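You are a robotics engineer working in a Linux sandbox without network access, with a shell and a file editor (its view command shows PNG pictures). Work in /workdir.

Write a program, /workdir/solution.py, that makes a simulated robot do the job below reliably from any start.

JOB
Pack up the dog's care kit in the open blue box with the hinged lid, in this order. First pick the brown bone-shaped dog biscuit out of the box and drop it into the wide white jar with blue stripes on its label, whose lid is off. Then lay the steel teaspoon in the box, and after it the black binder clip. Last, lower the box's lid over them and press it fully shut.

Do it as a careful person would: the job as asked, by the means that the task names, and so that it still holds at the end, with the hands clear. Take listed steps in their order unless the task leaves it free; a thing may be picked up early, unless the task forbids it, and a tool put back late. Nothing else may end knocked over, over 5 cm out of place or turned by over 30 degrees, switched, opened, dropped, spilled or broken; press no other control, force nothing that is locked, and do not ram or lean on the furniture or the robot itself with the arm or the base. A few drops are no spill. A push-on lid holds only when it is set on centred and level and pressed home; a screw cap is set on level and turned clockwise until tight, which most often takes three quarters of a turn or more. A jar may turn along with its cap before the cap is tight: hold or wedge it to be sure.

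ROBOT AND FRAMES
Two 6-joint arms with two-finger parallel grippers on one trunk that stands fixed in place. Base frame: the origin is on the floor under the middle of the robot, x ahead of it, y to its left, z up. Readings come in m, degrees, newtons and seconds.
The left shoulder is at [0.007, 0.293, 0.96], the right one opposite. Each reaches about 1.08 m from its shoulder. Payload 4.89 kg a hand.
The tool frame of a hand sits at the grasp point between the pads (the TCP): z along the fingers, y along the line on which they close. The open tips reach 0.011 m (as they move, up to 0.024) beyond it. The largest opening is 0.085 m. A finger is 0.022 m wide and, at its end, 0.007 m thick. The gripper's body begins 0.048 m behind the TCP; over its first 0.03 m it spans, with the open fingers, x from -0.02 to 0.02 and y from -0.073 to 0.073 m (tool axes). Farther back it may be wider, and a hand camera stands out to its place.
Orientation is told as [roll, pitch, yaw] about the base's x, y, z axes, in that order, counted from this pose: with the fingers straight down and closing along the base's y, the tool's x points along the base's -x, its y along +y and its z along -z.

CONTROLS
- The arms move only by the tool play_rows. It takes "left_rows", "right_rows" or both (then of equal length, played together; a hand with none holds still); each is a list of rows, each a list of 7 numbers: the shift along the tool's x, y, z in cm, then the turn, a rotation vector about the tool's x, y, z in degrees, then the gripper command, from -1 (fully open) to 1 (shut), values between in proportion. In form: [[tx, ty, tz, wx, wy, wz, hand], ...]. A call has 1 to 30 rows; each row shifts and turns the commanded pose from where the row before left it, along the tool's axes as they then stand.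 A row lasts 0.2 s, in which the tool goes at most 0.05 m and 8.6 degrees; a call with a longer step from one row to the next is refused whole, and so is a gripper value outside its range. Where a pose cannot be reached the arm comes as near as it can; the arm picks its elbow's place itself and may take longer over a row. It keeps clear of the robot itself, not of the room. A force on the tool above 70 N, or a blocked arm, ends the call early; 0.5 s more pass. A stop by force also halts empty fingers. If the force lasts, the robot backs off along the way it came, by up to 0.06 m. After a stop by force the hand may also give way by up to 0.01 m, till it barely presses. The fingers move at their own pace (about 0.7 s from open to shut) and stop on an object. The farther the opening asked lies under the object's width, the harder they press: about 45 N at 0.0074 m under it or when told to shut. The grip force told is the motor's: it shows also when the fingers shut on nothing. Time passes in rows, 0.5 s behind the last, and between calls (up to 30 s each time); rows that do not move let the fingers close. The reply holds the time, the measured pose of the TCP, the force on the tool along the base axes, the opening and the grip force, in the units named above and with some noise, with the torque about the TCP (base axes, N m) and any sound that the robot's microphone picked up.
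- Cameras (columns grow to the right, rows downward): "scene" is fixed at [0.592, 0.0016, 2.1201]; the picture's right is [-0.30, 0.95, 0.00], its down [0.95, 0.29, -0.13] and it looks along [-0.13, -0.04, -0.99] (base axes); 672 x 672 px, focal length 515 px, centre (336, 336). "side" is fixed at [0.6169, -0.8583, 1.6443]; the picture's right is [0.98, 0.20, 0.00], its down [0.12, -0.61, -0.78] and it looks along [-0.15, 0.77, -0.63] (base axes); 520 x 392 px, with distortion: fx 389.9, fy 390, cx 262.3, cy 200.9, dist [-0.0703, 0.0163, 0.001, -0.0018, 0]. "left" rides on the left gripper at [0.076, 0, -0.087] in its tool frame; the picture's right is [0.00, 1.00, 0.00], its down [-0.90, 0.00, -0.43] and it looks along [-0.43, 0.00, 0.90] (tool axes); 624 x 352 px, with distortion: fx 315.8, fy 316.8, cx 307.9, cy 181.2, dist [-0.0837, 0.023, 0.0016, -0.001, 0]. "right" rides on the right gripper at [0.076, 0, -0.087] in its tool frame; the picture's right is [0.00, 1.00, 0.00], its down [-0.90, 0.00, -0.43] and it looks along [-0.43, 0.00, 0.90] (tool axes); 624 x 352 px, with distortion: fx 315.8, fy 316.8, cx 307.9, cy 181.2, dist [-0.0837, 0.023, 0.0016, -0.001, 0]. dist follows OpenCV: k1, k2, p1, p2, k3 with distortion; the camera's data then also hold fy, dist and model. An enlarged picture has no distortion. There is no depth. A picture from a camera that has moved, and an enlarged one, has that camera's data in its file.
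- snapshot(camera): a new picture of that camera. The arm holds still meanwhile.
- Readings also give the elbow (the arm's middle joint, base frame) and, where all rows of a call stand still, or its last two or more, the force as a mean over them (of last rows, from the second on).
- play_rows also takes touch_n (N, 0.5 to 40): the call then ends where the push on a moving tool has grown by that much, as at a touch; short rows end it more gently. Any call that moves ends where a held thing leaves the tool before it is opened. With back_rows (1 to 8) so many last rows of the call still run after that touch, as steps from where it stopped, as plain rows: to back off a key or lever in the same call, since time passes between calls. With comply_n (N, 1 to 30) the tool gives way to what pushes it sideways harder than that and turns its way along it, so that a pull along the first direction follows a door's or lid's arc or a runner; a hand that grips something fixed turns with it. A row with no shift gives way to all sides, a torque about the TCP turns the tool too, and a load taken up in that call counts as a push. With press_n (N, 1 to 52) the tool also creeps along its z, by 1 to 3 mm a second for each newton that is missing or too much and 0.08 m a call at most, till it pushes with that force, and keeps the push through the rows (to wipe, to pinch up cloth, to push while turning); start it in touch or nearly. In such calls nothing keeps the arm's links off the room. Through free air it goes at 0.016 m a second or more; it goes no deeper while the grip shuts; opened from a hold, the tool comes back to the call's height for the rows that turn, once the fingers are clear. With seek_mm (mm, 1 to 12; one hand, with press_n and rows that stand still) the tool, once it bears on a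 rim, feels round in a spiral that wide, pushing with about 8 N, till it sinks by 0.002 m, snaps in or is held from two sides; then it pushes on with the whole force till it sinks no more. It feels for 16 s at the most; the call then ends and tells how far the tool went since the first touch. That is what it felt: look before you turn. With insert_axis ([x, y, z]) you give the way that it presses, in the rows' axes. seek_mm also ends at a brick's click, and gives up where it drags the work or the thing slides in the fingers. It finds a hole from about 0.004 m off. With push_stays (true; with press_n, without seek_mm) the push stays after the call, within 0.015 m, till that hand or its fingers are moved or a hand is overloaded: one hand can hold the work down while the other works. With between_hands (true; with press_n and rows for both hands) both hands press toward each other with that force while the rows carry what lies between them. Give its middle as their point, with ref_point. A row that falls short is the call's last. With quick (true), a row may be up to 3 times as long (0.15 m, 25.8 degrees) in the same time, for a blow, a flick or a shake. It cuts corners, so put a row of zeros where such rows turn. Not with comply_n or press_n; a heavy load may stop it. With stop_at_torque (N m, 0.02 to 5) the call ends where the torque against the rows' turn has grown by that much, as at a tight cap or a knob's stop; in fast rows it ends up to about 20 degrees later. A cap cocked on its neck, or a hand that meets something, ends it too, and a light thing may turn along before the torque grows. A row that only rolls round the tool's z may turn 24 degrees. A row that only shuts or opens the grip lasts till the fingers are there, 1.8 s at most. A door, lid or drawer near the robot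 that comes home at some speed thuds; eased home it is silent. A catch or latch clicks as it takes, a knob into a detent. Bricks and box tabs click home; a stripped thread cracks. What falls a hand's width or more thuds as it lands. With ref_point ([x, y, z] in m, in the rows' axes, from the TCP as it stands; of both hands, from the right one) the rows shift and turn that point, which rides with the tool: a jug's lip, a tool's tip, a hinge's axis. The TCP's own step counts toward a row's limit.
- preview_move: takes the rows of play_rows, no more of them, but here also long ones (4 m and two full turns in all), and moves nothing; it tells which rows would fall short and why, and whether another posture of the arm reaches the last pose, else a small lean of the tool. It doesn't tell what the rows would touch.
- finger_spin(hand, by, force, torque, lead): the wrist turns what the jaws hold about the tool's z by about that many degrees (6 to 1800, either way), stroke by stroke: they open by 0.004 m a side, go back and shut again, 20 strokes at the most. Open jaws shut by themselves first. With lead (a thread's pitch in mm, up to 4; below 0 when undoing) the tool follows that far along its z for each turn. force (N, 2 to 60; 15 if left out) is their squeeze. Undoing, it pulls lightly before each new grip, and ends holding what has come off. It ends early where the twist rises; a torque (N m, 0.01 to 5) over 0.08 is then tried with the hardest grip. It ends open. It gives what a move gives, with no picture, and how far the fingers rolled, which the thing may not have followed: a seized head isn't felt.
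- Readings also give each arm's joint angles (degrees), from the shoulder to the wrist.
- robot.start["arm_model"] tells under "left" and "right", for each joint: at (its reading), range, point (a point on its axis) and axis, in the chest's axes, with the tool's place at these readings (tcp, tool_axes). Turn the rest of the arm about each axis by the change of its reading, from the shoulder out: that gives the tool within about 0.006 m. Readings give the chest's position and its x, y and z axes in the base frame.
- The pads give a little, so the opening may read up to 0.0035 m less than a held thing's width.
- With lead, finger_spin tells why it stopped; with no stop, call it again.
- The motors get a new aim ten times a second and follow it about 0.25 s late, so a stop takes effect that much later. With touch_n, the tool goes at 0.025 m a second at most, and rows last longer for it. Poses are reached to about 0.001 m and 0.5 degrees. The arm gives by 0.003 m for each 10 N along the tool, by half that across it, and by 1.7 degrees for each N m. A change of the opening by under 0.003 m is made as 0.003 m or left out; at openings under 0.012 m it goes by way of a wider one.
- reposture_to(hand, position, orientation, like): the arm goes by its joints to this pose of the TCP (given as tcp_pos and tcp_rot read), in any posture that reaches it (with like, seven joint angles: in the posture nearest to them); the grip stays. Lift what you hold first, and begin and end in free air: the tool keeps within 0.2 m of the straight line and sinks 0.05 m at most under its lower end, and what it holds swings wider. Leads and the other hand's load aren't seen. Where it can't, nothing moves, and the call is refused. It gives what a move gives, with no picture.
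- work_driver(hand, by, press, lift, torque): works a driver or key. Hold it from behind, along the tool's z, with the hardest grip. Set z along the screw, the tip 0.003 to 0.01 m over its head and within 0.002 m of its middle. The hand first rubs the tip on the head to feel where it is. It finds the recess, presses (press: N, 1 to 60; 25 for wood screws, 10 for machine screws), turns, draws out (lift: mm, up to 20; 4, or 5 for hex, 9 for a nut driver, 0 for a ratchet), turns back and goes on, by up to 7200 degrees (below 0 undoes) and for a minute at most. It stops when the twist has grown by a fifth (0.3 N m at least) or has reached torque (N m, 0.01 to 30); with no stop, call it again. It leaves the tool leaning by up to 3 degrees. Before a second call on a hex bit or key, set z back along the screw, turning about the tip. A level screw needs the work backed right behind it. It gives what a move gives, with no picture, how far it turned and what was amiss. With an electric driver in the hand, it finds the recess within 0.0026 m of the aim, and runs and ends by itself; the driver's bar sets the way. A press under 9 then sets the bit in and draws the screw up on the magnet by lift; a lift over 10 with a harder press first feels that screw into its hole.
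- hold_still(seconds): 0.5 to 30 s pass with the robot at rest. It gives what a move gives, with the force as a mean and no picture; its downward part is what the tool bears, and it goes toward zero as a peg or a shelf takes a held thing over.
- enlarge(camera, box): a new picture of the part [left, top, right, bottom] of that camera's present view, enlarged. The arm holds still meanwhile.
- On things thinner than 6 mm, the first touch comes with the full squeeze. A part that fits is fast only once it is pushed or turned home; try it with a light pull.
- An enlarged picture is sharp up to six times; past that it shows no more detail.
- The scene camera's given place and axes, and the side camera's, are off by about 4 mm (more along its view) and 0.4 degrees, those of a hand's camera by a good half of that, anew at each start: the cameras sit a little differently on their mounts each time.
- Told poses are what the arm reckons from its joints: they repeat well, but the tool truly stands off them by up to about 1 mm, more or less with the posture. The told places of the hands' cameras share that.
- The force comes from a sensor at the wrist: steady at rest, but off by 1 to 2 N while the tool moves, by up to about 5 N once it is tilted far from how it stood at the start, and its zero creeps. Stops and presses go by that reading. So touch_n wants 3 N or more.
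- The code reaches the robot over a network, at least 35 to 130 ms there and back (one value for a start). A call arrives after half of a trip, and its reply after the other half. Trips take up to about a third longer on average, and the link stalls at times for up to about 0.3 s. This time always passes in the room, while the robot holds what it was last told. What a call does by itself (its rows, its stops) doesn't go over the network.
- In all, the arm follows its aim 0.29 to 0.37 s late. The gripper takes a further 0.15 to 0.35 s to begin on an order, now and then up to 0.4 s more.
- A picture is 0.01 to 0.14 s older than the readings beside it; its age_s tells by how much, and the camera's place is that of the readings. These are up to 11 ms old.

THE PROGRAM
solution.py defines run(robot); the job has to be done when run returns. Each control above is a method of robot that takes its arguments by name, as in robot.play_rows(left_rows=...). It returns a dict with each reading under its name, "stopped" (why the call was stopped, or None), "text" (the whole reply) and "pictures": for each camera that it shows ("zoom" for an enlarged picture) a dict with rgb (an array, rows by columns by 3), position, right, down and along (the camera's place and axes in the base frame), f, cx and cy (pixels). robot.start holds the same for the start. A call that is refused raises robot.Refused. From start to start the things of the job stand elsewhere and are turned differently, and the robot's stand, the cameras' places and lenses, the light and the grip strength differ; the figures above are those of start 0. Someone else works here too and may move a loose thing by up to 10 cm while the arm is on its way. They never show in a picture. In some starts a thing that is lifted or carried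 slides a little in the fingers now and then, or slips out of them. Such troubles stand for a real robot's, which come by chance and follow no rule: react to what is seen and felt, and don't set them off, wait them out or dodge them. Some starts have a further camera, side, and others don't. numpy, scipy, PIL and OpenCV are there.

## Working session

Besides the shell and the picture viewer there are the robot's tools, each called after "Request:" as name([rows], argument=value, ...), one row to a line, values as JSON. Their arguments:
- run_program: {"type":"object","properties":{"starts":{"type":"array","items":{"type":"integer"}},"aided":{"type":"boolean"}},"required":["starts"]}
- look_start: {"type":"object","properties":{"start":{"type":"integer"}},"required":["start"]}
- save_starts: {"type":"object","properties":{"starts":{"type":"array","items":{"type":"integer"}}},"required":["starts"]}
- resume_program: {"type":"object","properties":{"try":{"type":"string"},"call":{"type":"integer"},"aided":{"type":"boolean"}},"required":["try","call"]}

Start 0 reads:
time: 0.0
left_tcp_pos: [0.3571, 0.1514, 1.3099]
left_tcp_rot: [0.0, 0.0, 0.0]
left_contact_force: [0.0, 0.0, 0.0]
left_torque: [0.0, 0.0, 0.0]
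left_opening: 0.0852
left_grip_force: 0.2
left_joint angles: [22.6, -10.1, 0.0, 73.8, 63.8, 90.0, 22.6]
left_elbow: [-0.0108, 0.442, 1.378]
right_tcp_pos: [0.3702, -0.1176, 1.301]
right_tcp_rot: [0.0, 0.0, 0.0]
right_contact_force: [0.0, 0.0, 0.0]
right_torque: [0.0, 0.0, 0.0]
right_opening: 0.0852
right_grip_force: 0.0
right_joint angles: [26.2, -6.2, 0.0, 72.0, 65.8, 90.0, 26.2]
right_elbow: [0.0159, -0.434, 1.3831]
chest position: [0.0, 0.0001, 0.9601]
chest axes: [[1.0, 0.0, 0.0], [0.0, 1.0, 0.0], [0.0, 0.0, 1.0]]
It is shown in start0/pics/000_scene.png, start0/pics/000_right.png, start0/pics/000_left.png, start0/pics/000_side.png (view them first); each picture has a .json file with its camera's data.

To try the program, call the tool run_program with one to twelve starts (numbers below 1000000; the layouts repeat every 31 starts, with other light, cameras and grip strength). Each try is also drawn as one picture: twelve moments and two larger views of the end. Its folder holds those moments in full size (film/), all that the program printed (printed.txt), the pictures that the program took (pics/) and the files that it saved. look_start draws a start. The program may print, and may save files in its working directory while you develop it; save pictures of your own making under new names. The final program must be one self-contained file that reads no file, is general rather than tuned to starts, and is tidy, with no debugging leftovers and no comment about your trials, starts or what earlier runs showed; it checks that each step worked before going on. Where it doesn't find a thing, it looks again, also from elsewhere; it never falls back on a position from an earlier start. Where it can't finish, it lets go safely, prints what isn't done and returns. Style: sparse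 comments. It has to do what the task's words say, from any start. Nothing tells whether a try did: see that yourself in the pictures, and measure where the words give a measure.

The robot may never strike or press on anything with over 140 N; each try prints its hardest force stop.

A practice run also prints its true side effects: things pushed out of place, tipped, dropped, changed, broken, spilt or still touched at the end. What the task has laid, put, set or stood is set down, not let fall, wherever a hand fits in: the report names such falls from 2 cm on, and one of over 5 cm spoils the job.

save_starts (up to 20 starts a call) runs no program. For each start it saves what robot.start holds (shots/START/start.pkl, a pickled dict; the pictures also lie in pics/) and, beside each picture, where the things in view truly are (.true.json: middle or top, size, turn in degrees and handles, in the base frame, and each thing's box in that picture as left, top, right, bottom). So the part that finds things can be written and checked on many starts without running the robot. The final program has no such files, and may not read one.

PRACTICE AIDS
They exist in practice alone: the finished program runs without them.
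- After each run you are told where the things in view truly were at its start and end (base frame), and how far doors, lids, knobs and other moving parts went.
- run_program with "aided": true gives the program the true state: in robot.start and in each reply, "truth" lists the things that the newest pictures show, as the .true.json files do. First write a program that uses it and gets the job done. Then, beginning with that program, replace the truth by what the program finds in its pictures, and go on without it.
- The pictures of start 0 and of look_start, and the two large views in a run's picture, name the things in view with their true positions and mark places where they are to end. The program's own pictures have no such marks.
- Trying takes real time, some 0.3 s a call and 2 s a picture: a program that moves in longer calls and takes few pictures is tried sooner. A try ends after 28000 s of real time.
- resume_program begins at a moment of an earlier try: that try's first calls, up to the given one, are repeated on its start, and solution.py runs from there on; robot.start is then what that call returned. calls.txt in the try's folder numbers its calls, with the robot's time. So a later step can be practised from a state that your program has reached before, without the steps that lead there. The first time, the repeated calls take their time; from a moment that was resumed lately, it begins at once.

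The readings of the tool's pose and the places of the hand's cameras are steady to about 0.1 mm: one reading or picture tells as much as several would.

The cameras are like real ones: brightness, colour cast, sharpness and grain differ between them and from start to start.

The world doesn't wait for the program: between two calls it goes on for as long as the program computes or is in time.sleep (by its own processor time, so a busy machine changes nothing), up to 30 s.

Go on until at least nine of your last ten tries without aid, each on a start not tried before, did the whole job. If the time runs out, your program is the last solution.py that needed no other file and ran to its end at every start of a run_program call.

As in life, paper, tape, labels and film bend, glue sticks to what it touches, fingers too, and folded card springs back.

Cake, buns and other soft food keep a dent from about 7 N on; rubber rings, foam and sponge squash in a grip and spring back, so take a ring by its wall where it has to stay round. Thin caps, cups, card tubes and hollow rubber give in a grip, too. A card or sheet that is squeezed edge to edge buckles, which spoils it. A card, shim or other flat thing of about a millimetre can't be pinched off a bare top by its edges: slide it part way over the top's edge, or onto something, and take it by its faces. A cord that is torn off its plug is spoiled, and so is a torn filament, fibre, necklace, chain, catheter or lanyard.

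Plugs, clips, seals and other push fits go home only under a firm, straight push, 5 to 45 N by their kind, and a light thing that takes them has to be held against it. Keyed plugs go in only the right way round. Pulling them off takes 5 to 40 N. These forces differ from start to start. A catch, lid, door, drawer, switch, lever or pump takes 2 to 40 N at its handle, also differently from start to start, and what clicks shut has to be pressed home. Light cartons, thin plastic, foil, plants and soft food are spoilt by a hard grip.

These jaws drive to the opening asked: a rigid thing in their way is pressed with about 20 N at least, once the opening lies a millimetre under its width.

```bash
cd /workdir; ls -laR . | head -50; cat start0/pics/*.json; nproc; free -g; python3 -c "import cv2, scipy, numpy; print(cv2.__version__, scipy.__version__, numpy.__version__)"; pip list 2>/dev/null
```

```text
.:
total 16
drwxr-xr-x  4 agent agent 4096 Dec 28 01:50 .
drwxr-xr-x 22 root  root  4096 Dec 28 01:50 ..
drwxr-xr-x  2 agent agent 4096 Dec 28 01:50 pics
drwxr-xr-x  3 agent agent 4096 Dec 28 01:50 start0

./pics:
total 8
drwxr-xr-x 2 agent agent 4096 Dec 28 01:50 .
drwxr-xr-x 4 agent agent 4096 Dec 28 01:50 ..

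./start0:
total 12
drwxr-xr-x 3 agent agent 4096 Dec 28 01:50 .
drwxr-xr-x 4 agent agent 4096 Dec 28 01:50 ..
drwxr-xr-x 2 agent agent 4096 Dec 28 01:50 pics

./start0/pics:
total 1556
drwxr-xr-x 2 agent agent   4096 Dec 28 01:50 .
drwxr-xr-x 3 agent agent   4096 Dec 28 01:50 ..
-rw-r--r-- 1 agent agent    266 Jan  1  1970 000_left.json
-rw-r--r-- 1 agent agent 330289 Jan  1  1970 000_left.png
-rw-r--r-- 1 agent agent    268 Jan  1  1970 000_right.json
-rw-r--r-- 1 agent agent 314857 Jan  1  1970 000_right.png
-rw-r--r-- 1 agent agent    196 Jan  1  1970 000_scene.json
-rw-r--r-- 1 agent agent 626250 Jan  1  1970 000_scene.png
-rw-r--r-- 1 agent agent    271 Jan  1  1970 000_side.json
-rw-r--r-- 1 agent agent 292732 Jan  1  1970 000_side.png
{"position": [0.282, 0.1509, 1.3969], "right": [-0.0012, 1.0, 0.0003], "down": [0.9029, 0.001, 0.43], "along": [0.43, 0.0008, -0.9029], "f": 315.8, "cx": 307.9, "cy": 181.2, "fy": 316.8, "dist": [-0.0837, 0.023, 0.0016, -0.001, 0], "model": "radial", "age_s": 0.028}{"position": [0.2951, -0.1179, 1.3879], "right": [-0.0006, 1.0, 0.0012], "down": [0.9033, 0.0, 0.429], "along": [0.429, 0.0013, -0.9033], "f": 315.8, "cx": 307.9, "cy": 181.2, "fy": 316.8, "dist": [-0.0837, 0.023, 0.0016, -0.001, 0], "model": "radial", "age_s": 0.025}{"position": [0.592, 0.0016, 2.1201], "right": [-0.2975, 0.9547, 0.0], "down": [0.9464, 0.2949, -0.1315], "along": [-0.1256, -0.0391, -0.9913], "f": 514.6, "cx": 336.0, "cy": 336.0, "age_s": 0.03}{"position": [0.6169, -0.8583, 1.6443], "right": [0.9808, 0.195, 0.0], "down": [0.122, -0.6137, -0.78], "along": [-0.1521, 0.765, -0.6258], "f": 389.9, "cx": 262.3, "cy": 200.9, "fy": 390.0, "dist": [-0.0703, 0.0163, 0.001, -0.0018, 0], "model": "radial", "age_s": 0.033}2
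               total        used        free      shared  buff/cache   available
Mem:               3           0           3           0           0           3
Swap:              0           0           0
4.12.0 1.16.1 2.3.5
```

View /workdir/start0/pics/000_scene.png

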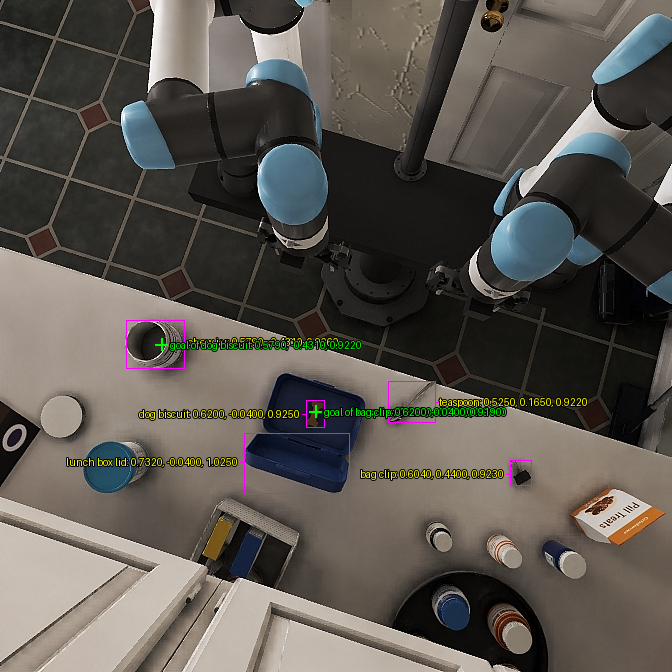

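View /workdir/start0/pics/000_right.png

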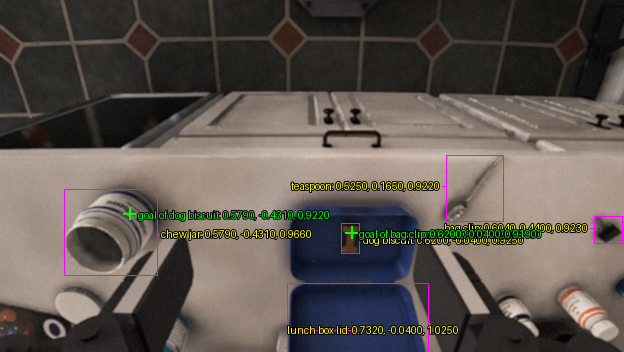

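View /workdir/start0/pics/000_left.png

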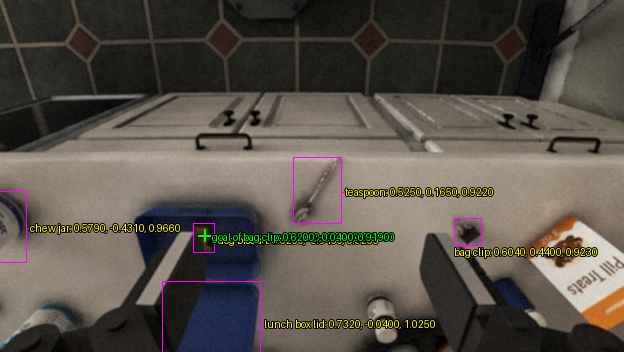

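View /workdir/start0/pics/000_side.png

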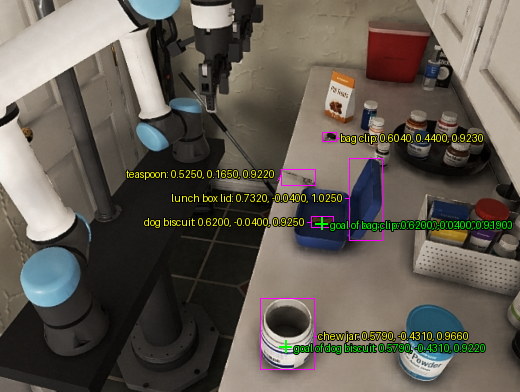

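Request:
save_starts(starts=[0,1,2,3,4,5,6,7,8,9,10,11,12,13,14,15,16,17,18,19])

```text
shots/0: start.pkl, pics/000_scene.true.json, pics/000_right.true.json, pics/000_left.true.json, pics/000_side.true.json
shots/1: start.pkl, pics/000_scene.true.json, pics/000_right.true.json, pics/000_left.true.json, pics/000_side.true.json
shots/2: start.pkl, pics/000_scene.true.json, pics/000_right.true.json, pics/000_left.true.json, pics/000_side.true.json
shots/3: start.pkl, pics/000_scene.true.json, pics/000_right.true.json, pics/000_left.true.json, pics/000_side.true.json
shots/4: start.pkl, pics/000_scene.true.json, pics/000_right.true.json, pics/000_left.true.json, pics/000_side.true.json
shots/5: start.pkl, pics/000_scene.true.json, pics/000_right.true.json, pics/000_left.true.json, pics/000_side.true.json
shots/6: start.pkl, pics/000_scene.true.json, pics/000_right.true.json, pics/000_left.true.json, pics/000_side.true.json
shots/7: start.pkl, pics/000_scene.true.json, pics/000_right.true.json, pics/000_left.true.json, pics/000_side.true.json
shots/8: start.pkl, pics/000_scene.true.json, pics/000_right.true.json, pics/000_left.true.json, pics/000_side.true.json
shots/9: start.pkl, pics/000_scene.true.json, pics/000_right.true.json, pics/000_left.true.json, pics/000_side.true.json
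shots/10: start.pkl, pics/000_scene.true.json, pics/000_right.true.json, pics/000_left.true.json, pics/000_side.true.json
shots/11: start.pkl, pics/000_scene.true.json, pics/000_right.true.json, pics/000_left.true.json, pics/000_side.true.json
shots/12: start.pkl, pics/000_scene.true.json, pics/000_right.true.json, pics/000_left.true.json, pics/000_side.true.json
shots/13: start.pkl, pics/000_scene.true.json, pics/000_right.true.json, pics/000_left.true.json, pics/000_side.true.json
shots/14: start.pkl, pics/000_scene.true.json, pics/000_right.true.json, pics/000_left.true.json, pics/000_side.true.json
shots/15: start.pkl, pics/000_scene.true.json, pics/000_right.true.json, pics/000_left.true.json, pics/000_side.true.json
shots/16: start.pkl, pics/000_scene.true.json, pics/000_right.true.json, pics/000_left.true.json, pics/000_side.true.json
shots/17: start.pkl, pics/000_scene.true.json, pics/000_right.true.json, pics/000_left.true.json, pics/000_side.true.json
shots/18: start.pkl, pics/000_scene.true.json, pics/000_right.true.json, pics/000_left.true.json, pics/000_side.true.json
shots/19: start.pkl, pics/000_scene.true.json, pics/000_right.true.json, pics/000_left.true.json, pics/000_side.true.json
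```

```bash
cd /workdir; ls shots/0/pics; cat shots/0/pics/000_scene.true.json; echo; python3 -c "
import pickle,pprint
s=pickle.load(open('shots/0/start.pkl','rb'))
for k,v in s.items():
    if k=='pictures':
        for c,p in v.items(): print(c,{a:(b if a!='rgb' else b.shape) for a,b in p.items()})
    else: print(k, repr(v))
"
```

```text
000_left.json
000_left.png
000_left.true.json
000_right.json
000_right.png
000_right.true.json
000_scene.json
000_scene.png
000_scene.true.json
000_side.json
000_side.png
000_side.true.json
{"time_s": 0.0, "things": [{"name": "dog biscuit", "centre": [0.62, -0.04, 0.925], "size": [0.058, 0.028, 0.012], "yaw": 0.0, "tilt": 0, "foot_top_z": [0.919, 0.931], "box": [306, 400, 324, 427]}, {"name": "chew jar", "centre": [0.579, -0.431, 0.966], "size": [0.104, 0.104, 0.103], "yaw": -141.0, "tilt": 0, "foot_top_z": [0.915, 1.018], "box": [126, 320, 184, 368]}, {"name": "teaspoon", "centre": [0.525, 0.165, 0.922], "size": [0.14, 0.029, 0.014], "yaw": -32.0, "tilt": 0, "foot_top_z": [0.915, 0.929], "handles": [[0.509, 0.175, 0.922]], "box": [388, 381, 435, 422]}, {"name": "lunch box", "top": [0.62, -0.04, 0.919], "size": [0.182, 0.11], "yaw": -90.0}, {"name": "bag clip", "centre": [0.604, 0.44, 0.923], "size": [0.032, 0.053, 0.017], "yaw": 136.0, "tilt": 0, "foot_top_z": [0.915, 0.932], "box": [510, 460, 531, 485]}, {"name": "lunch box lid", "centre": [0.732, -0.04, 1.025], "handles": [[0.734, -0.04, 1.096]], "moves": "turns", "axis": [0.0, 1.0, 0.0], "pivot": [0.691, -0.04, 0.959], "now": 105.0, "shut_open": [0.0, 105.0], "box": [244, 433, 349, 493]}]}
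stopped None
text 'time: 0.0\nleft_tcp_pos: [0.3571, 0.1514, 1.3099]\nleft_tcp_rot: [0.0, 0.0, 0.0]\nleft_contact_force: [0.0, 0.0, 0.0]\nleft_torque: [0.0, 0.0, 0.0]\nleft_opening: 0.0852\nleft_grip_force: 0.2\nleft_joint angles: [22.6, -10.1, 0.0, 73.8, 63.8, 90.0, 22.6]\nleft_elbow: [-0.0108, 0.442, 1.378]\nright_tcp_pos: [0.3702, -0.1176, 1.301]\nright_tcp_rot: [0.0, 0.0, 0.0]\nright_contact_force: [0.0, 0.0, 0.0]\nright_torque: [0.0, 0.0, 0.0]\nright_opening: 0.0852\nright_grip_force: 0.0\nright_joint angles: [26.2, -6.2, 0.0, 72.0, 65.8, 90.0, 26.2]\nright_elbow: [0.0159, -0.434, 1.3831]\nchest position: [0.0, 0.0001, 0.9601]\nchest axes: [[1.0, 0.0, 0.0], [0.0, 1.0, 0.0], [0.0, 0.0, 1.0]]'
time 0.0
left_tcp_pos [0.3571, 0.1514, 1.3099]
left_tcp_rot [0.0, 0.0, 0.0]
left_contact_force [0.0, 0.0, 0.0]
left_torque [0.0, 0.0, 0.0]
left_opening 0.0852
left_grip_force 0.2
left_joint angles [22.6, -10.1, 0.0, 73.8, 63.8, 90.0, 22.6]
left_elbow [-0.0108, 0.442, 1.378]
right_tcp_pos [0.3702, -0.1176, 1.301]
right_tcp_rot [0.0, 0.0, 0.0]
right_contact_force [0.0, 0.0, 0.0]
right_torque [0.0, 0.0, 0.0]
right_opening 0.0852
right_grip_force 0.0
right_joint angles [26.2, -6.2, 0.0, 72.0, 65.8, 90.0, 26.2]
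right_elbow [0.0159, -0.434, 1.3831]
chest position [0.0, 0.0001, 0.9601]
chest axes [[1.0, 0.0, 0.0], [0.0, 1.0, 0.0], [0.0, 0.0, 1.0]]
scene {'position': array([5.9200e-01, 1.6000e-03, 2.1201e+00]), 'right': array([-0.2975,  0.9547,  0.    ]), 'down': array([ 0.9464,  0.2949, -0.1315]), 'along': array([-0.1256, -0.0391, -0.9913]), 'f': 514.6, 'cx': 336.0, 'cy': 336.0, 'age_s': 0.03, 'rgb': (672, 672, 3)}
right {'position': array([ 0.2951, -0.1179,  1.3879]), 'right': array([-6.0e-04,  1.0e+00,  1.2e-03]), 'down': array([0.9033, 0.    , 0.429 ]), 'along': array([ 0.429 ,  0.0013, -0.9033]), 'f': 315.8, 'cx': 307.9, 'cy': 181.2, 'fy': 316.8, 'dist': array([-0.0837,  0.023 ,  0.0016, -0.001 ,  0.    ]), 'model': 'radial', 'age_s': 0.025, 'rgb': (352, 624, 3)}
left {'position': array([0.282 , 0.1509, 1.3969]), 'right': array([-1.2e-03,  1.0e+00,  3.0e-04]), 'down': array([0.9029, 0.001 , 0.43  ]), 'along': array([ 4.300e-01,  8.000e-04, -9.029e-01]), 'f': 315.8, 'cx': 307.9, 'cy': 181.2, 'fy': 316.8, 'dist': array([-0.0837,  0.023 ,  0.0016, -0.001 ,  0.    ]), 'model': 'radial', 'age_s': 0.028, 'rgb': (352, 624, 3)}
side {'position': array([ 0.6169, -0.8583,  1.6443]), 'right': array([0.9808, 0.195 , 0.    ]), 'down': array([ 0.122 , -0.6137, -0.78  ]), 'along': array([-0.1521,  0.765 , -0.6258]), 'f': 389.9, 'cx': 262.3, 'cy': 200.9, 'fy': 390.0, 'dist': array([-0.0703,  0.0163,  0.001 , -0.0018,  0.    ]), 'model': 'radial', 'age_s': 0.033, 'rgb': (392, 520, 3)}
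arm_model {'left': {'at': [22.58, -10.06, 0.0, 73.81, 63.78, 89.98, 22.6], 'range': [[-170.0, 170.0], [-95.0, 112.0], [0.0, 0.0], [2.0, 164.0], [-66.0, 273.0], [-170.0, 170.0], [-175.0, 175.0]], 'point': [[0.06, 0.42, 0.0], [0.007, 0.2926, 0.0], [0.007, 0.2926, 0.0], [-0.0112, 0.442, 0.4185], [0.3134, 0.3071, 0.5919], [0.2646, 0.1898, 0.5919], [0.357, 0.1514, 0.4919]], 'axis': [[0.0, 0.0, -1.0], [0.3839, 0.9234, 0.0], [0.0, 0.0, 0.0], [0.3839, 0.9234, 0.0], [-0.3839, -0.9234, 0.0], [0.9234, -0.3839, 0.0005], [-0.0003, 0.0005, 1.0]], 'slides': [False, False, False, False, False, False, False], 'tcp': [0.3571, 0.1513, 0.3499], 'tool_axes': [[-1.0, -0.0003, -0.0003], [-0.0003, 1.0, -0.0005], [0.0003, -0.0005, -1.0]]}, 'right': {'at': [26.23, -6.16, 0.0, 71.98, 65.79, 89.97, 26.24], 'range': [[-170.0, 170.0], [-95.0, 112.0], [0.0, 0.0], [2.0, 164.0], [-66.0, 273.0], [-170.0, 170.0], [-175.0, 175.0]], 'point': [[0.06, -0.42, 0.0], [-0.001, -0.2962, 0.0], [-0.001, -0.2962, 0.0], [0.016, -0.4339, 0.4225], [0.3368, -0.2758, 0.5831], [0.2806, -0.1619, 0.5831], [0.3703, -0.1177, 0.4831]], 'axis': [[0.0, 0.0, 1.0], [-0.442, 0.897, 0.0], [0.0, 0.0, 0.0], [-0.442, 0.897, 0.0], [0.442, -0.897, 0.0], [-0.897, -0.442, 0.0006], [-0.0007, 0.0002, -1.0]], 'slides': [False, False, False, False, False, False, False], 'tcp': [0.3702, -0.1176, 0.341], 'tool_axes': [[-1.0, 0.0001, 0.0007], [0.0001, 1.0, 0.0002], [-0.0007, 0.0002, -1.0]]}}
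```

Request:
save_starts(starts=[20,21,22,23,24,25,26,27,28,29,30])

```text
shots/20: start.pkl, pics/000_scene.true.json, pics/000_right.true.json, pics/000_left.true.json, pics/000_side.true.json
shots/21: start.pkl, pics/000_scene.true.json, pics/000_right.true.json, pics/000_left.true.json, pics/000_side.true.json
shots/22: start.pkl, pics/000_scene.true.json, pics/000_right.true.json, pics/000_left.true.json, pics/000_side.true.json
shots/23: start.pkl, pics/000_scene.true.json, pics/000_right.true.json, pics/000_left.true.json, pics/000_side.true.json
shots/24: start.pkl, pics/000_scene.true.json, pics/000_right.true.json, pics/000_left.true.json, pics/000_side.true.json
shots/25: start.pkl, pics/000_scene.true.json, pics/000_right.true.json, pics/000_left.true.json, pics/000_side.true.json
shots/26: start.pkl, pics/000_scene.true.json, pics/000_right.true.json, pics/000_left.true.json, pics/000_side.true.json
shots/27: start.pkl, pics/000_scene.true.json, pics/000_right.true.json, pics/000_left.true.json, pics/000_side.true.json
shots/28: start.pkl, pics/000_scene.true.json, pics/000_right.true.json, pics/000_left.true.json, pics/000_side.true.json
shots/29: start.pkl, pics/000_scene.true.json, pics/000_right.true.json, pics/000_left.true.json, pics/000_side.true.json
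shots/30: start.pkl, pics/000_scene.true.json, pics/000_right.true.json, pics/000_left.true.json, pics/000_side.true.json
```

```bash
cd /workdir; mkdir -p dev; cat > dev/tab.py <<'E'
import pickle,json,sys,numpy as np,glob
for i in sorted(int(x.split('/')[1]) for x in glob.glob('shots/*')):
    s=pickle.load(open(f'shots/{i}/start.pkl','rb'))
    T={}
    for f in glob.glob(f'shots/{i}/pics/*.true.json'):
        for t in json.load(open(f))['things']: T[t['name']]=t
    sc={t['name'] for t in json.load(open(f'shots/{i}/pics/000_scene.true.json'))['things']}
    print(i, list(s['pictures']), s['left_tcp_pos'], s['right_tcp_pos'], s['left_tcp_rot'], s['chest position'], s['pictures']['scene']['position'], s['pictures']['scene']['f'])
    for n,t in T.items():
        print('    ',n, '' if n in sc else 'HID', t.get('centre',t.get('top')), t.get('size'), t.get('yaw'), t.get('pivot',''), t.get('axis',''), t.get('now',''), t.get('handles',''))
E
python3 dev/tab.py
```

```text
0 ['scene', 'right', 'left', 'side'] [0.3571, 0.1514, 1.3099] [0.3702, -0.1176, 1.301] [0.0, 0.0, 0.0] [0.0, 0.0001, 0.9601] [5.9200e-01 1.6000e-03 2.1201e+00] 514.6
     dog biscuit  [0.62, -0.04, 0.925] [0.058, 0.028, 0.012] 0.0    
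     chew jar  [0.579, -0.431, 0.966] [0.104, 0.104, 0.103] -141.0    
     teaspoon  [0.525, 0.165, 0.922] [0.14, 0.029, 0.014] -32.0    [[0.509, 0.175, 0.922]]
     lunch box  [0.62, -0.04, 0.919] [0.182, 0.11] -90.0    
     bag clip  [0.604, 0.44, 0.923] [0.032, 0.053, 0.017] 136.0    
     lunch box lid  [0.732, -0.04, 1.025] None None [0.691, -0.04, 0.959] [0.0, 1.0, 0.0] 105.0 [[0.734, -0.04, 1.096]]
1 ['scene', 'right', 'left', 'side'] [0.3774, 0.0883, 1.2916] [0.3452, -0.1774, 1.3057] [0.0, 0.0, 0.0] [0.0, -0.0001, 0.9601] [0.6652 0.0382 1.9814] 658.5
     dog biscuit  [0.57, -0.09, 0.925] [0.058, 0.028, 0.012] 0.0    
     chew jar  [0.481, -0.339, 0.966] [0.104, 0.104, 0.103] -118.0    
     teaspoon  [0.652, 0.11, 0.922] [0.14, 0.029, 0.014] -81.0    [[0.649, 0.129, 0.922]]
     lunch box  [0.57, -0.09, 0.936] [0.21, 0.138, 0.043] -90.0    
     bag clip  [0.586, 0.261, 0.923] [0.032, 0.053, 0.017] 81.0    
     lunch box lid  [0.682, -0.09, 1.025] None None [0.641, -0.09, 0.959] [0.0, 1.0, 0.0] 105.0 [[0.684, -0.09, 1.096]]
2 ['scene', 'right', 'left', 'side'] [0.3484, 0.1704, 1.316] [0.3575, -0.1507, 1.2931] [0.0, 0.0, 0.0] [-0.0001, 0.0, 0.96] [0.6208 0.008  1.9821] 591.3
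     dog biscuit  [0.62, -0.04, 0.925] [0.058, 0.028, 0.012] 0.0    
     chew jar  [0.627, -0.244, 0.966] [0.104, 0.104, 0.103] -101.0    
     teaspoon  [0.682, 0.179, 0.922] [0.14, 0.029, 0.014] 168.0    [[0.701, 0.175, 0.922]]
     lunch box  [0.62, -0.04, 0.919] [0.182, 0.11] -90.0    
     bag clip  [0.509, 0.371, 0.923] [0.032, 0.053, 0.017] 128.0    
     lunch box lid  [0.732, -0.04, 1.025] None None [0.691, -0.04, 0.959] [0.0, 1.0, 0.0] 105.0 [[0.734, -0.04, 1.096]]
3 ['scene', 'right', 'left', 'side'] [0.4958, 0.2613, 1.2308] [0.3675, -0.124, 1.2947] [0.0, 0.0, 0.0] [-0.0002, -0.0001, 0.9598] [ 0.4151 -0.0665  2.0038] 666.6
     dog biscuit  [0.62, 0.01, 0.925] [0.058, 0.028, 0.012] 0.0    
     chew jar  [0.654, -0.277, 0.966] [0.104, 0.104, 0.103] -115.0    
     teaspoon  [0.59, 0.192, 0.922] [0.14, 0.029, 0.014] 41.0    [[0.575, 0.179, 0.922]]
     lunch box  [0.62, 0.01, 0.936] [0.21, 0.138, 0.043] -90.0    
     bag clip  [0.654, 0.308, 0.923] [0.032, 0.053, 0.017] -20.0    
     lunch box lid  [0.732, 0.01, 1.025] None None [0.691, 0.01, 0.959] [0.0, 1.0, 0.0] 105.0 [[0.734, 0.01, 1.096]]
     supplement bottle  [0.775, 0.49, 0.965] [0.052, 0.052, 0.1] -10.0    
4 ['scene', 'right', 'left', 'side'] [0.4306, 0.1991, 1.2456] [0.348, -0.1709, 1.316] [0.2, 0.0, -0.1] [0.0, -0.0001, 0.96] [0.6412 0.0653 2.1008] 582.3
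     dog biscuit  [0.62, -0.04, 0.925] [0.058, 0.028, 0.012] 0.0    
     chew jar  [0.677, -0.393, 0.966] [0.104, 0.104, 0.103] -85.0    
     teaspoon  [0.552, 0.219, 0.922] [0.14, 0.029, 0.014] 56.0    [[0.541, 0.203, 0.922]]
     lunch box  [0.62, -0.04, 0.936] [0.21, 0.138, 0.043] -90.0    
     bag clip  [0.685, 0.415, 0.923] [0.032, 0.053, 0.017] -60.0    
     lunch box lid  [0.732, -0.04, 1.025] None None [0.691, -0.04, 0.959] [0.0, 1.0, 0.0] 105.0 [[0.734, -0.04, 1.096]]
5 ['scene', 'right', 'left', 'side'] [0.4349, 0.1892, 1.2431] [0.3558, -0.1548, 1.2974] [0.1, 0.0, 0.0] [0.0001, 0.0001, 0.9601] [ 0.3263 -0.2082  1.9953] 746.5
     dog biscuit  [0.57, 0.01, 0.925] [0.058, 0.028, 0.012] 0.0    
     chew jar  [0.623, -0.319, 0.966] [0.104, 0.104, 0.103] -115.0    
     teaspoon  [0.652, 0.191, 0.922] [0.14, 0.029, 0.014] -38.0    [[0.637, 0.203, 0.922]]
     lunch box  [0.57, 0.01, 0.936] [0.21, 0.138, 0.043] -90.0    
     bag clip  [0.599, 0.324, 0.923] [0.032, 0.053, 0.017] 56.0    
     lunch box lid  [0.682, 0.01, 1.025] None None [0.641, 0.01, 0.959] [0.0, 1.0, 0.0] 105.0 [[0.684, 0.01, 1.096]]
     supplement bottle  [0.74, 0.35, 0.957] [0.05, 0.05, 0.085] -20.0    
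6 ['scene', 'right', 'left', 'side'] [0.37, 0.1167, 1.2994] [0.3607, -0.1439, 1.294] [0.0, 0.0, 0.0] [0.0002, -0.0001, 0.96] [ 0.5233 -0.2108  1.9638] 802.2
     dog biscuit  [0.62, -0.04, 0.925] [0.058, 0.028, 0.012] 0.0    
     chew jar  [0.717, -0.256, 0.966] [0.104, 0.104, 0.103] -96.0    
     teaspoon  [0.525, 0.218, 0.922] [0.14, 0.029, 0.014] -16.0    [[0.506, 0.223, 0.922]]
     lunch box  [0.62, -0.04, 0.919] [0.182, 0.11] -90.0    
     bag clip  [0.788, 0.167, 0.923] [0.032, 0.053, 0.017] -42.0    
     lunch box lid  [0.732, -0.04, 1.025] None None [0.691, -0.04, 0.959] [0.0, 1.0, 0.0] 105.0 [[0.734, -0.04, 1.096]]
7 ['scene', 'right', 'left', 'side'] [0.4274, 0.2063, 1.267] [0.4242, -0.2115, 1.2446] [0.0, 0.1, -0.1] [-0.0001, 0.0001, 0.9601] [0.6085 0.0405 2.0504] 568.0
     dog biscuit  [0.62, -0.04, 0.925] [0.058, 0.028, 0.012] 0.0    
     chew jar  [0.601, -0.291, 0.966] [0.104, 0.104, 0.103] -73.0    
     teaspoon  [0.687, 0.154, 0.922] [0.14, 0.029, 0.014] -31.0    [[0.67, 0.164, 0.922]]
     lunch box  [0.62, -0.04, 0.936] [0.21, 0.138, 0.043] -90.0    
     bag clip  [0.573, 0.453, 0.923] [0.032, 0.053, 0.017] -52.0    
     lunch box lid  [0.732, -0.04, 1.025] None None [0.691, -0.04, 0.959] [0.0, 1.0, 0.0] 105.0 [[0.734, -0.04, 1.096]]
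8 ['scene', 'right', 'left', 'side'] [0.3415, 0.1846, 1.2899] [0.3693, -0.1183, 1.2669] [0.0, 0.0, 0.0] [-0.0001, -0.0001, 0.9598] [0.4812 0.1226 2.0372] 494.1
     dog biscuit  [0.62, -0.04, 0.925] [0.058, 0.028, 0.012] 0.0    
     chew jar  [0.586, -0.398, 0.966] [0.104, 0.104, 0.103] -101.0    
     teaspoon  [0.595, 0.169, 0.922] [0.14, 0.029, 0.014] 89.0    [[0.595, 0.15, 0.922]]
     lunch box  [0.62, -0.04, 0.936] [0.21, 0.138, 0.043] -90.0    
     bag clip  [0.491, 0.348, 0.923] [0.032, 0.053, 0.017] 140.0    
     lunch box lid  [0.732, -0.04, 1.025] None None [0.691, -0.04, 0.959] [0.0, 1.0, 0.0] 105.0 [[0.734, -0.04, 1.096]]
9 ['scene', 'right', 'left', 'side'] [0.3644, 0.1334, 1.3103] [0.3555, -0.1551, 1.3101] [0.0, 0.0, 0.0] [0.0, -0.0001, 0.96] [0.5895 0.0427 2.0159] 564.2
     dog biscuit  [0.57, -0.09, 0.925] [0.058, 0.028, 0.012] 0.0    
     chew jar  [0.622, -0.437, 0.966] [0.104, 0.104, 0.103] -142.0    
     teaspoon  [0.46, 0.107, 0.922] [0.14, 0.029, 0.014] 47.0    [[0.447, 0.093, 0.922]]
     lunch box  [0.57, -0.09, 0.936] [0.21, 0.138, 0.043] -90.0    
     bag clip  [0.535, 0.257, 0.923] [0.032, 0.053, 0.017] -66.0    
     lunch box lid  [0.682, -0.09, 1.025] None None [0.641, -0.09, 0.959] [0.0, 1.0, 0.0] 105.0 [[0.684, -0.09, 1.096]]
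10 ['scene', 'right', 'left', 'side'] [0.3646, 0.1325, 1.312] [0.4496, -0.1496, 1.2093] [0.0, 0.0, 0.0] [0.0002, 0.0001, 0.9598] [ 0.5794 -0.166   2.1174] 533.5
     dog biscuit  [0.57, -0.04, 0.925] [0.058, 0.028, 0.012] 0.0    
     chew jar  [0.567, -0.453, 0.966] [0.104, 0.104, 0.103] -77.0    
     teaspoon  [0.628, 0.16, 0.922] [0.14, 0.029, 0.014] -22.0    [[0.61, 0.167, 0.922]]
     lunch box  [0.57, -0.04, 0.936] [0.21, 0.138, 0.043] -90.0    
     bag clip  [0.571, 0.453, 0.923] [0.032, 0.053, 0.017] -113.0    
     lunch box lid  [0.682, -0.04, 1.025] None None [0.641, -0.04, 0.959] [0.0, 1.0, 0.0] 105.0 [[0.684, -0.04, 1.096]]
11 ['scene', 'right', 'left', 'side'] [0.3369, 0.1919, 1.3282] [0.3684, -0.1232, 1.2604] [0.0, -0.1, 0.0] [0.0, 0.0, 0.9598] [0.5665 0.0676 1.9494] 693.8
     dog biscuit  [0.62, 0.01, 0.925] [0.058, 0.028, 0.012] 0.0    
     chew jar  [0.601, -0.219, 0.966] [0.104, 0.104, 0.103] -116.0    
     teaspoon  [0.507, 0.052, 0.922] [0.14, 0.029, 0.014] -78.0    [[0.503, 0.071, 0.922]]
     lunch box  [0.62, 0.01, 0.936] [0.21, 0.138, 0.043] -90.0    
     bag clip  [0.553, 0.286, 0.923] [0.032, 0.053, 0.017] -47.0    
     lunch box lid  [0.732, 0.01, 1.025] None None [0.691, 0.01, 0.959] [0.0, 1.0, 0.0] 105.0 [[0.734, 0.01, 1.096]]
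12 ['scene', 'right', 'left', 'side'] [0.3634, 0.1361, 1.269] [0.514, -0.2248, 1.2098] [0.0, 0.0, 0.0] [-0.0001, 0.0001, 0.9601] [ 0.5833 -0.0204  2.0472] 619.7
     dog biscuit  [0.62, -0.04, 0.925] [0.058, 0.028, 0.012] 0.0    
     chew jar  [0.681, -0.437, 0.966] [0.104, 0.104, 0.103] -98.0    
     teaspoon  [0.669, 0.176, 0.922] [0.14, 0.029, 0.014] -25.0    [[0.651, 0.184, 0.922]]
     lunch box  [0.62, -0.04, 0.936] [0.21, 0.138, 0.043] -90.0    
     bag clip  [0.505, 0.139, 0.923] [0.032, 0.053, 0.017] 166.0    
     lunch box lid  [0.732, -0.04, 1.025] None None [0.691, -0.04, 0.959] [0.0, 1.0, 0.0] 105.0 [[0.734, -0.04, 1.096]]
     powder tub  [0.85, -0.41, 0.973] [0.106, 0.106, 0.115] -30.0    
13 ['scene', 'right', 'left', 'side'] [0.347, 0.173, 1.3297] [0.3563, -0.1533, 1.3002] [0.0, -0.1, -0.1] [0.0, -0.0, 0.9601] [ 0.6248 -0.112   2.0732] 539.2
     dog biscuit  [0.62, -0.04, 0.925] [0.058, 0.028, 0.012] 0.0    
     chew jar  [0.617, -0.462, 0.966] [0.104, 0.104, 0.103] -44.0    
     teaspoon  [0.541, 0.195, 0.922] [0.14, 0.029, 0.014] -17.0    [[0.522, 0.201, 0.922]]
     lunch box  [0.62, -0.04, 0.919] [0.182, 0.11] -90.0    
     bag clip  [0.56, 0.333, 0.923] [0.032, 0.053, 0.017] 121.0    
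     lunch box lid  [0.732, -0.04, 1.025] None None [0.691, -0.04, 0.959] [0.0, 1.0, 0.0] 105.0 [[0.734, -0.04, 1.096]]
14 ['scene', 'right', 'left', 'side'] [0.4189, 0.2221, 1.276] [0.347, -0.1733, 1.3359] [0.0, -0.1, 0.0] [-0.0, -0.0001, 0.9601] [0.6299 0.2624 2.0499] 551.9
     dog biscuit  [0.62, -0.04, 0.925] [0.058, 0.028, 0.012] 0.0    
     chew jar  [0.594, -0.468, 0.966] [0.104, 0.104, 0.103] -81.0    
     teaspoon  [0.53, 0.252, 0.922] [0.14, 0.029, 0.014] 169.0    [[0.549, 0.248, 0.922]]
     lunch box  [0.62, -0.04, 0.919] [0.182, 0.11] -90.0    
     bag clip  [0.552, 0.403, 0.923] [0.032, 0.053, 0.017] 50.0    
     lunch box lid  [0.732, -0.04, 1.025] None None [0.691, -0.04, 0.959] [0.0, 1.0, 0.0] 105.0 [[0.734, -0.04, 1.096]]
15 ['scene', 'right', 'left', 'side'] [0.3508, 0.1659, 1.3241] [0.448, -0.1557, 1.2303] [0.0, 0.0, 0.0] [-0.0, -0.0001, 0.96] [0.5642 0.0394 2.0249] 617.4
     dog biscuit  [0.62, 0.01, 0.925] [0.058, 0.028, 0.012] 0.0    
     chew jar  [0.618, -0.394, 0.966] [0.104, 0.104, 0.103] -117.0    
     teaspoon  [0.583, 0.23, 0.922] [0.14, 0.029, 0.014] 17.0    [[0.564, 0.224, 0.922]]
     lunch box  [0.62, 0.01, 0.936] [0.21, 0.138, 0.043] -90.0    
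     bag clip  [0.549, 0.306, 0.923] [0.032, 0.053, 0.017] 109.0    
     lunch box lid  [0.732, 0.01, 1.025] None None [0.691, 0.01, 0.959] [0.0, 1.0, 0.0] 105.0 [[0.734, 0.01, 1.096]]
16 ['scene', 'right', 'left', 'side'] [0.4568, 0.1284, 1.2093] [0.422, -0.2176, 1.2699] [0.0, 0.0, 0.0] [0.0001, 0.0, 0.96] [ 0.5719 -0.0031  2.0055] 672.0
     dog biscuit  [0.57, -0.09, 0.925] [0.058, 0.028, 0.012] 0.0    
     chew jar  [0.494, -0.322, 0.966] [0.104, 0.104, 0.103] -124.0    
     teaspoon  [0.479, 0.163, 0.922] [0.14, 0.029, 0.014] -66.0    [[0.471, 0.181, 0.922]]
     lunch box  [0.57, -0.09, 0.936] [0.21, 0.138, 0.043] -90.0    
     bag clip  [0.635, 0.233, 0.923] [0.032, 0.053, 0.017] -75.0    
     lunch box lid  [0.682, -0.09, 1.025] None None [0.641, -0.09, 0.959] [0.0, 1.0, 0.0] 105.0 [[0.684, -0.09, 1.096]]
     supplement bottle  [0.725, 0.39, 0.965] [0.052, 0.052, 0.1] -10.0    
17 ['scene', 'right', 'left', 'side'] [0.3425, 0.1826, 1.3355] [0.4276, -0.2042, 1.238] [0.0, 0.0, 0.0] [0.0, -0.0001, 0.96] [ 0.6514 -0.1185  1.9332] 763.8
     dog biscuit  [0.62, -0.04, 0.925] [0.058, 0.028, 0.012] 0.0    
     chew jar  [0.558, -0.234, 0.966] [0.104, 0.104, 0.103] -110.0    
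     teaspoon  [0.505, 0.248, 0.922] [0.14, 0.029, 0.014] -79.0    [[0.501, 0.267, 0.922]]
     lunch box  [0.62, -0.04, 0.936] [0.21, 0.138, 0.043] -90.0    
     bag clip  [0.65, 0.242, 0.923] [0.032, 0.053, 0.017] -45.0    
     lunch box lid  [0.732, -0.04, 1.025] None None [0.691, -0.04, 0.959] [0.0, 1.0, 0.0] 105.0 [[0.734, -0.04, 1.096]]
18 ['scene', 'right', 'left', 'side'] [0.3614, 0.1412, 1.2722] [0.4249, -0.2104, 1.2776] [0.0, 0.0, 0.0] [-0.0, 0.0001, 0.96] [ 0.5966 -0.038   2.0548] 489.7
     dog biscuit  [0.57, -0.04, 0.925] [0.058, 0.028, 0.012] 0.0    
     chew jar  [0.488, -0.425, 0.966] [0.104, 0.104, 0.103] -72.0    
     teaspoon  [0.525, 0.191, 0.922] [0.14, 0.029, 0.014] 24.0    [[0.507, 0.183, 0.922]]
     lunch box  [0.57, -0.04, 0.936] [0.21, 0.138, 0.043] -90.0    
     bag clip  [0.74, 0.194, 0.923] [0.032, 0.053, 0.017] 172.0    
     lunch box lid  [0.682, -0.04, 1.025] None None [0.641, -0.04, 0.959] [0.0, 1.0, 0.0] 105.0 [[0.684, -0.04, 1.096]]
19 ['scene', 'right', 'left', 'side'] [0.4346, 0.1895, 1.2545] [0.4367, -0.1844, 1.2676] [-0.1, 0.0, 0.0] [0.0001, 0.0, 0.96] [0.6227 0.3165 1.9493] 684.2
     dog biscuit  [0.57, -0.04, 0.925] [0.058, 0.028, 0.012] 0.0    
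     chew jar  [0.677, -0.229, 0.966] [0.104, 0.104, 0.103] -110.0    
     teaspoon  [0.514, 0.118, 0.922] [0.14, 0.029, 0.014] 18.0    [[0.496, 0.112, 0.922]]
     lunch box  [0.57, -0.04, 0.936] [0.21, 0.138, 0.043] -90.0    
     bag clip  [0.633, 0.346, 0.923] [0.032, 0.053, 0.017] -104.0    
     lunch box lid  [0.682, -0.04, 1.025] None None [0.641, -0.04, 0.959] [0.0, 1.0, 0.0] 105.0 [[0.684, -0.04, 1.096]]
     supplement bottle  [0.74, 0.3, 0.957] [0.05, 0.05, 0.085] -20.0    
20 ['scene', 'right', 'left', 'side'] [0.4234, 0.2135, 1.2512] [0.4909, -0.2713, 1.2515] [0.0, 0.0, 0.0] [0.0, 0.0, 0.9598] [ 0.2061 -0.0635  1.8873] 740.7
     dog biscuit  [0.62, -0.04, 0.925] [0.058, 0.028, 0.012] 0.0    
     chew jar  [0.53, -0.248, 0.966] [0.104, 0.104, 0.103] -91.0    
     teaspoon  [0.566, 0.157, 0.922] [0.14, 0.029, 0.014] -105.0    [[0.571, 0.176, 0.922]]
     lunch box  [0.62, -0.04, 0.936] [0.21, 0.138, 0.043] -90.0    
     bag clip  [0.681, 0.158, 0.923] [0.032, 0.053, 0.017] -153.0    
     lunch box lid  [0.732, -0.04, 1.025] None None [0.691, -0.04, 0.959] [0.0, 1.0, 0.0] 105.0 [[0.734, -0.04, 1.096]]
21 ['scene', 'right', 'left', 'side'] [0.5211, 0.2071, 1.2087] [0.3582, -0.149, 1.3185] [0.0, 0.0, 0.0] [-0.0001, -0.0002, 0.9602] [ 0.5776 -0.0043  2.0281] 601.6
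     dog biscuit  [0.62, -0.04, 0.925] [0.058, 0.028, 0.012] 0.0    
     chew jar  [0.616, -0.32, 0.966] [0.104, 0.104, 0.103] -135.0    
     teaspoon  [0.633, 0.248, 0.922] [0.14, 0.029, 0.014] 8.0    [[0.614, 0.245, 0.922]]
     lunch box  [0.62, -0.04, 0.936] [0.21, 0.138, 0.043] -90.0    
     bag clip  [0.624, 0.326, 0.923] [0.032, 0.053, 0.017] -44.0    
     lunch box lid  [0.732, -0.04, 1.025] None None [0.691, -0.04, 0.959] [0.0, 1.0, 0.0] 105.0 [[0.734, -0.04, 1.096]]
     supplement bottle  [0.775, 0.44, 0.965] [0.052, 0.052, 0.1] -10.0    
22 ['scene', 'right', 'left', 'side'] [0.4495, 0.1506, 1.2089] [0.4363, -0.1853, 1.2518] [0.0, 0.0, 0.0] [0.0, 0.0002, 0.9598] [ 0.548  -0.2561  1.9603] 651.6
     dog biscuit  [0.62, -0.04, 0.925] [0.058, 0.028, 0.012] 0.0    
     chew jar  [0.733, -0.235, 0.966] [0.104, 0.104, 0.103] -62.0    
     teaspoon  [0.5, 0.051, 0.922] [0.14, 0.029, 0.014] -80.0    [[0.497, 0.07, 0.922]]
     lunch box  [0.62, -0.04, 0.936] [0.21, 0.138, 0.043] -90.0    
     bag clip  [0.648, 0.395, 0.923] [0.032, 0.053, 0.017] 121.0    
     lunch box lid  [0.732, -0.04, 1.025] None None [0.691, -0.04, 0.959] [0.0, 1.0, 0.0] 105.0 [[0.734, -0.04, 1.096]]
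23 ['scene', 'right', 'left', 'side'] [0.4207, 0.219, 1.2733] [0.3534, -0.1603, 1.3069] [0.0, 0.0, 0.0] [-0.0001, -0.0, 0.9602] [0.5027 0.0709 1.9537] 768.7
     dog biscuit  [0.57, 0.01, 0.925] [0.058, 0.028, 0.012] 0.0    
     chew jar  [0.709, -0.202, 0.966] [0.104, 0.104, 0.103] -76.0    
     teaspoon  [0.625, 0.201, 0.922] [0.14, 0.029, 0.014] -118.0    [[0.634, 0.218, 0.922]]
     lunch box  [0.57, 0.01, 0.936] [0.21, 0.138, 0.043] -90.0    
     bag clip  [0.491, 0.229, 0.923] [0.032, 0.053, 0.017] 171.0    
     lunch box lid  [0.682, 0.01, 1.025] None None [0.641, 0.01, 0.959] [0.0, 1.0, 0.0] 105.0 [[0.684, 0.01, 1.096]]
24 ['scene', 'right', 'left', 'side'] [0.3367, 0.1926, 1.3328] [0.4621, -0.1065, 1.2088] [0.0, 0.0, 0.0] [-0.0001, -0.0, 0.9602] [0.4706 0.3062 1.9789] 568.5
     dog biscuit  [0.57, 0.01, 0.925] [0.058, 0.028, 0.012] 0.0    
     chew jar  [0.634, -0.344, 0.966] [0.104, 0.104, 0.103] -68.0    
     teaspoon  [0.638, 0.266, 0.922] [0.14, 0.029, 0.014] 132.0    [[0.651, 0.252, 0.922]]
     lunch box  [0.57, 0.01, 0.936] [0.21, 0.138, 0.043] -90.0    
     bag clip  [0.518, 0.365, 0.923] [0.032, 0.053, 0.017] 98.0    
     lunch box lid  [0.682, 0.01, 1.025] None None [0.641, 0.01, 0.959] [0.0, 1.0, 0.0] 105.0 [[0.684, 0.01, 1.096]]
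25 ['scene', 'right', 'left', 'side'] [0.3518, 0.1645, 1.3124] [0.3566, -0.154, 1.2826] [0.0, 0.0, 0.0] [-0.0, -0.0, 0.9599] [ 0.4985 -0.0401  2.0033] 557.4
     dog biscuit  [0.57, -0.09, 0.925] [0.058, 0.028, 0.012] 0.0    
     chew jar  [0.666, -0.274, 0.966] [0.104, 0.104, 0.103] -86.0    
     teaspoon  [0.553, 0.137, 0.922] [0.14, 0.029, 0.014] -3.0    [[0.534, 0.138, 0.922]]
     lunch box  [0.57, -0.09, 0.936] [0.21, 0.138, 0.043] -90.0    
     bag clip  [0.446, 0.337, 0.923] [0.032, 0.053, 0.017] 116.0    
     lunch box lid  [0.682, -0.09, 1.025] None None [0.641, -0.09, 0.959] [0.0, 1.0, 0.0] 105.0 [[0.684, -0.09, 1.096]]
26 ['scene', 'right', 'left', 'side'] [0.4594, 0.1164, 1.2082] [0.4342, -0.1904, 1.2698] [0.1, 0.1, 0.1] [0.0001, -0.0001, 0.9599] [0.5332 0.0391 2.1171] 675.0
     dog biscuit  [0.57, -0.09, 0.925] [0.058, 0.028, 0.012] 0.0    
     chew jar  [0.506, -0.42, 0.966] [0.104, 0.104, 0.103] -61.0    
     teaspoon  [0.468, -0.065, 0.922] [0.14, 0.029, 0.014] -85.0    [[0.466, -0.046, 0.922]]
     lunch box  [0.57, -0.09, 0.936] [0.21, 0.138, 0.043] -90.0    
     bag clip  [0.491, 0.446, 0.923] [0.032, 0.053, 0.017] -177.0    
     lunch box lid  [0.682, -0.09, 1.025] None None [0.641, -0.09, 0.959] [0.0, 1.0, 0.0] 105.0 [[0.684, -0.09, 1.096]]
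     supplement bottle  [0.74, 0.25, 0.957] [0.05, 0.05, 0.085] -20.0    
27 ['scene', 'right', 'left', 'side'] [0.4302, 0.2002, 1.2466] [0.3709, -0.1147, 1.2459] [0.0, 0.1, 0.0] [0.0001, 0.0002, 0.9601] [ 0.5244 -0.1072  2.0518] 728.0
     dog biscuit  [0.57, 0.01, 0.925] [0.058, 0.028, 0.012] 0.0    
     chew jar  [0.578, -0.336, 0.966] [0.104, 0.104, 0.103] -106.0    
     teaspoon  [0.654, 0.219, 0.922] [0.14, 0.029, 0.014] 57.0    [[0.644, 0.203, 0.922]]
     lunch box  [0.57, 0.01, 0.936] [0.21, 0.138, 0.043] -90.0    
     bag clip  [0.452, 0.138, 0.923] [0.032, 0.053, 0.017] -152.0    
     lunch box lid  [0.682, 0.01, 1.025] None None [0.641, 0.01, 0.959] [0.0, 1.0, 0.0] 105.0 [[0.684, 0.01, 1.096]]
28 ['scene', 'right', 'left', 'side'] [0.3757, 0.0967, 1.2991] [0.3936, -0.2651, 1.2942] [0.0, 0.0, 0.0] [-0.0, 0.0002, 0.9602] [ 0.4687 -0.2868  2.0279] 578.7
     dog biscuit  [0.57, -0.09, 0.925] [0.058, 0.028, 0.012] 0.0    
     chew jar  [0.544, -0.485, 0.966] [0.104, 0.104, 0.103] -78.0    
     teaspoon  [0.517, 0.203, 0.922] [0.14, 0.029, 0.014] -139.0    [[0.531, 0.216, 0.922]]
     lunch box  [0.57, -0.09, 0.936] [0.21, 0.138, 0.043] -90.0    
     bag clip  [0.747, 0.088, 0.923] [0.032, 0.053, 0.017] 165.0    
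     lunch box lid  [0.682, -0.09, 1.025] None None [0.641, -0.09, 0.959] [0.0, 1.0, 0.0] 105.0 [[0.684, -0.09, 1.096]]
29 ['scene', 'right', 'left', 'side'] [0.3651, 0.1309, 1.3137] [0.3332, -0.199, 1.3241] [0.0, -0.1, 0.0] [-0.0, 0.0001, 0.96] [ 0.5217 -0.2107  2.1198] 603.1
     dog biscuit  [0.57, -0.09, 0.925] [0.058, 0.028, 0.012] 0.0    
     chew jar  [0.531, -0.47, 0.966] [0.104, 0.104, 0.103] -54.0    
     teaspoon  [0.654, 0.23, 0.922] [0.14, 0.029, 0.014] -104.0    [[0.659, 0.249, 0.922]]
     lunch box  [0.57, -0.09, 0.919] [0.182, 0.11] -90.0    
     bag clip  [0.591, 0.406, 0.923] [0.032, 0.053, 0.017] 31.0    
     lunch box lid  [0.682, -0.09, 1.025] None None [0.641, -0.09, 0.959] [0.0, 1.0, 0.0] 105.0 [[0.684, -0.09, 1.096]]
30 ['scene', 'right', 'left', 'side'] [0.3498, 0.1672, 1.3322] [0.3666, -0.127, 1.2586] [0.0, 0.0, 0.0] [0.0, 0.0002, 0.9601] [0.4593 0.1945 2.1218] 482.9
     dog biscuit  [0.62, 0.01, 0.925] [0.058, 0.028, 0.012] 0.0    
     chew jar  [0.642, -0.345, 0.966] [0.104, 0.104, 0.103] -122.0    
     teaspoon  [0.649, 0.189, 0.922] [0.14, 0.029, 0.014] -47.0    [[0.636, 0.203, 0.922]]
     lunch box  [0.62, 0.01, 0.936] [0.21, 0.138, 0.043] -90.0    
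     bag clip  [0.564, 0.561, 0.923] [0.032, 0.053, 0.017] -144.0    
     lunch box lid  [0.732, 0.01, 1.025] None None [0.691, 0.01, 0.959] [0.0, 1.0, 0.0] 105.0 [[0.734, 0.01, 1.096]]
```

```bash
cd /workdir; cat > dev/mont.py <<'E'
import sys,cv2,numpy as np
def mont(ims,cols,out,w=None,labels=None):
    if w: ims=[cv2.resize(i,(w,int(i.shape[0]*w/i.shape[1])),interpolation=cv2.INTER_AREA if w<i.shape[1] else cv2.INTER_CUBIC) for i in ims]
    H=max(i.shape[0] for i in ims);W=max(i.shape[1] for i in ims)
    rows=(len(ims)+cols-1)//cols
    M=np.zeros((rows*H,cols*W,3),np.uint8)
    for k,i in enumerate(ims):
        i=i.copy()
        if labels: cv2.putText(i,str(labels[k]),(4,16),0,0.55,(0,255,255),2)
        M[k//cols*H:k//cols*H+i.shape[0],k%cols*W:k%cols*W+i.shape[1]]=i
    cv2.imwrite(out,M)
if __name__=='__main__':
    out,cols,w=sys.argv[1],int(sys.argv[2]),int(sys.argv[3])
    fs=sys.argv[4:]
    mont([cv2.imread(f) for f in fs],cols,out,w or None,['/'.join(f.split('/')[1:]).replace('pics/','').replace('.png','')[-28:] for f in fs])
E
python3 dev/mont.py /tmp/a.png 3 672 shots/{1,2,3,4,5,6}/pics/000_scene.png
python3 dev/mont.py /tmp/b.png 3 672 shots/{11,19,20,22,26,28}/pics/000_scene.png
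```

```text
(no output)
```

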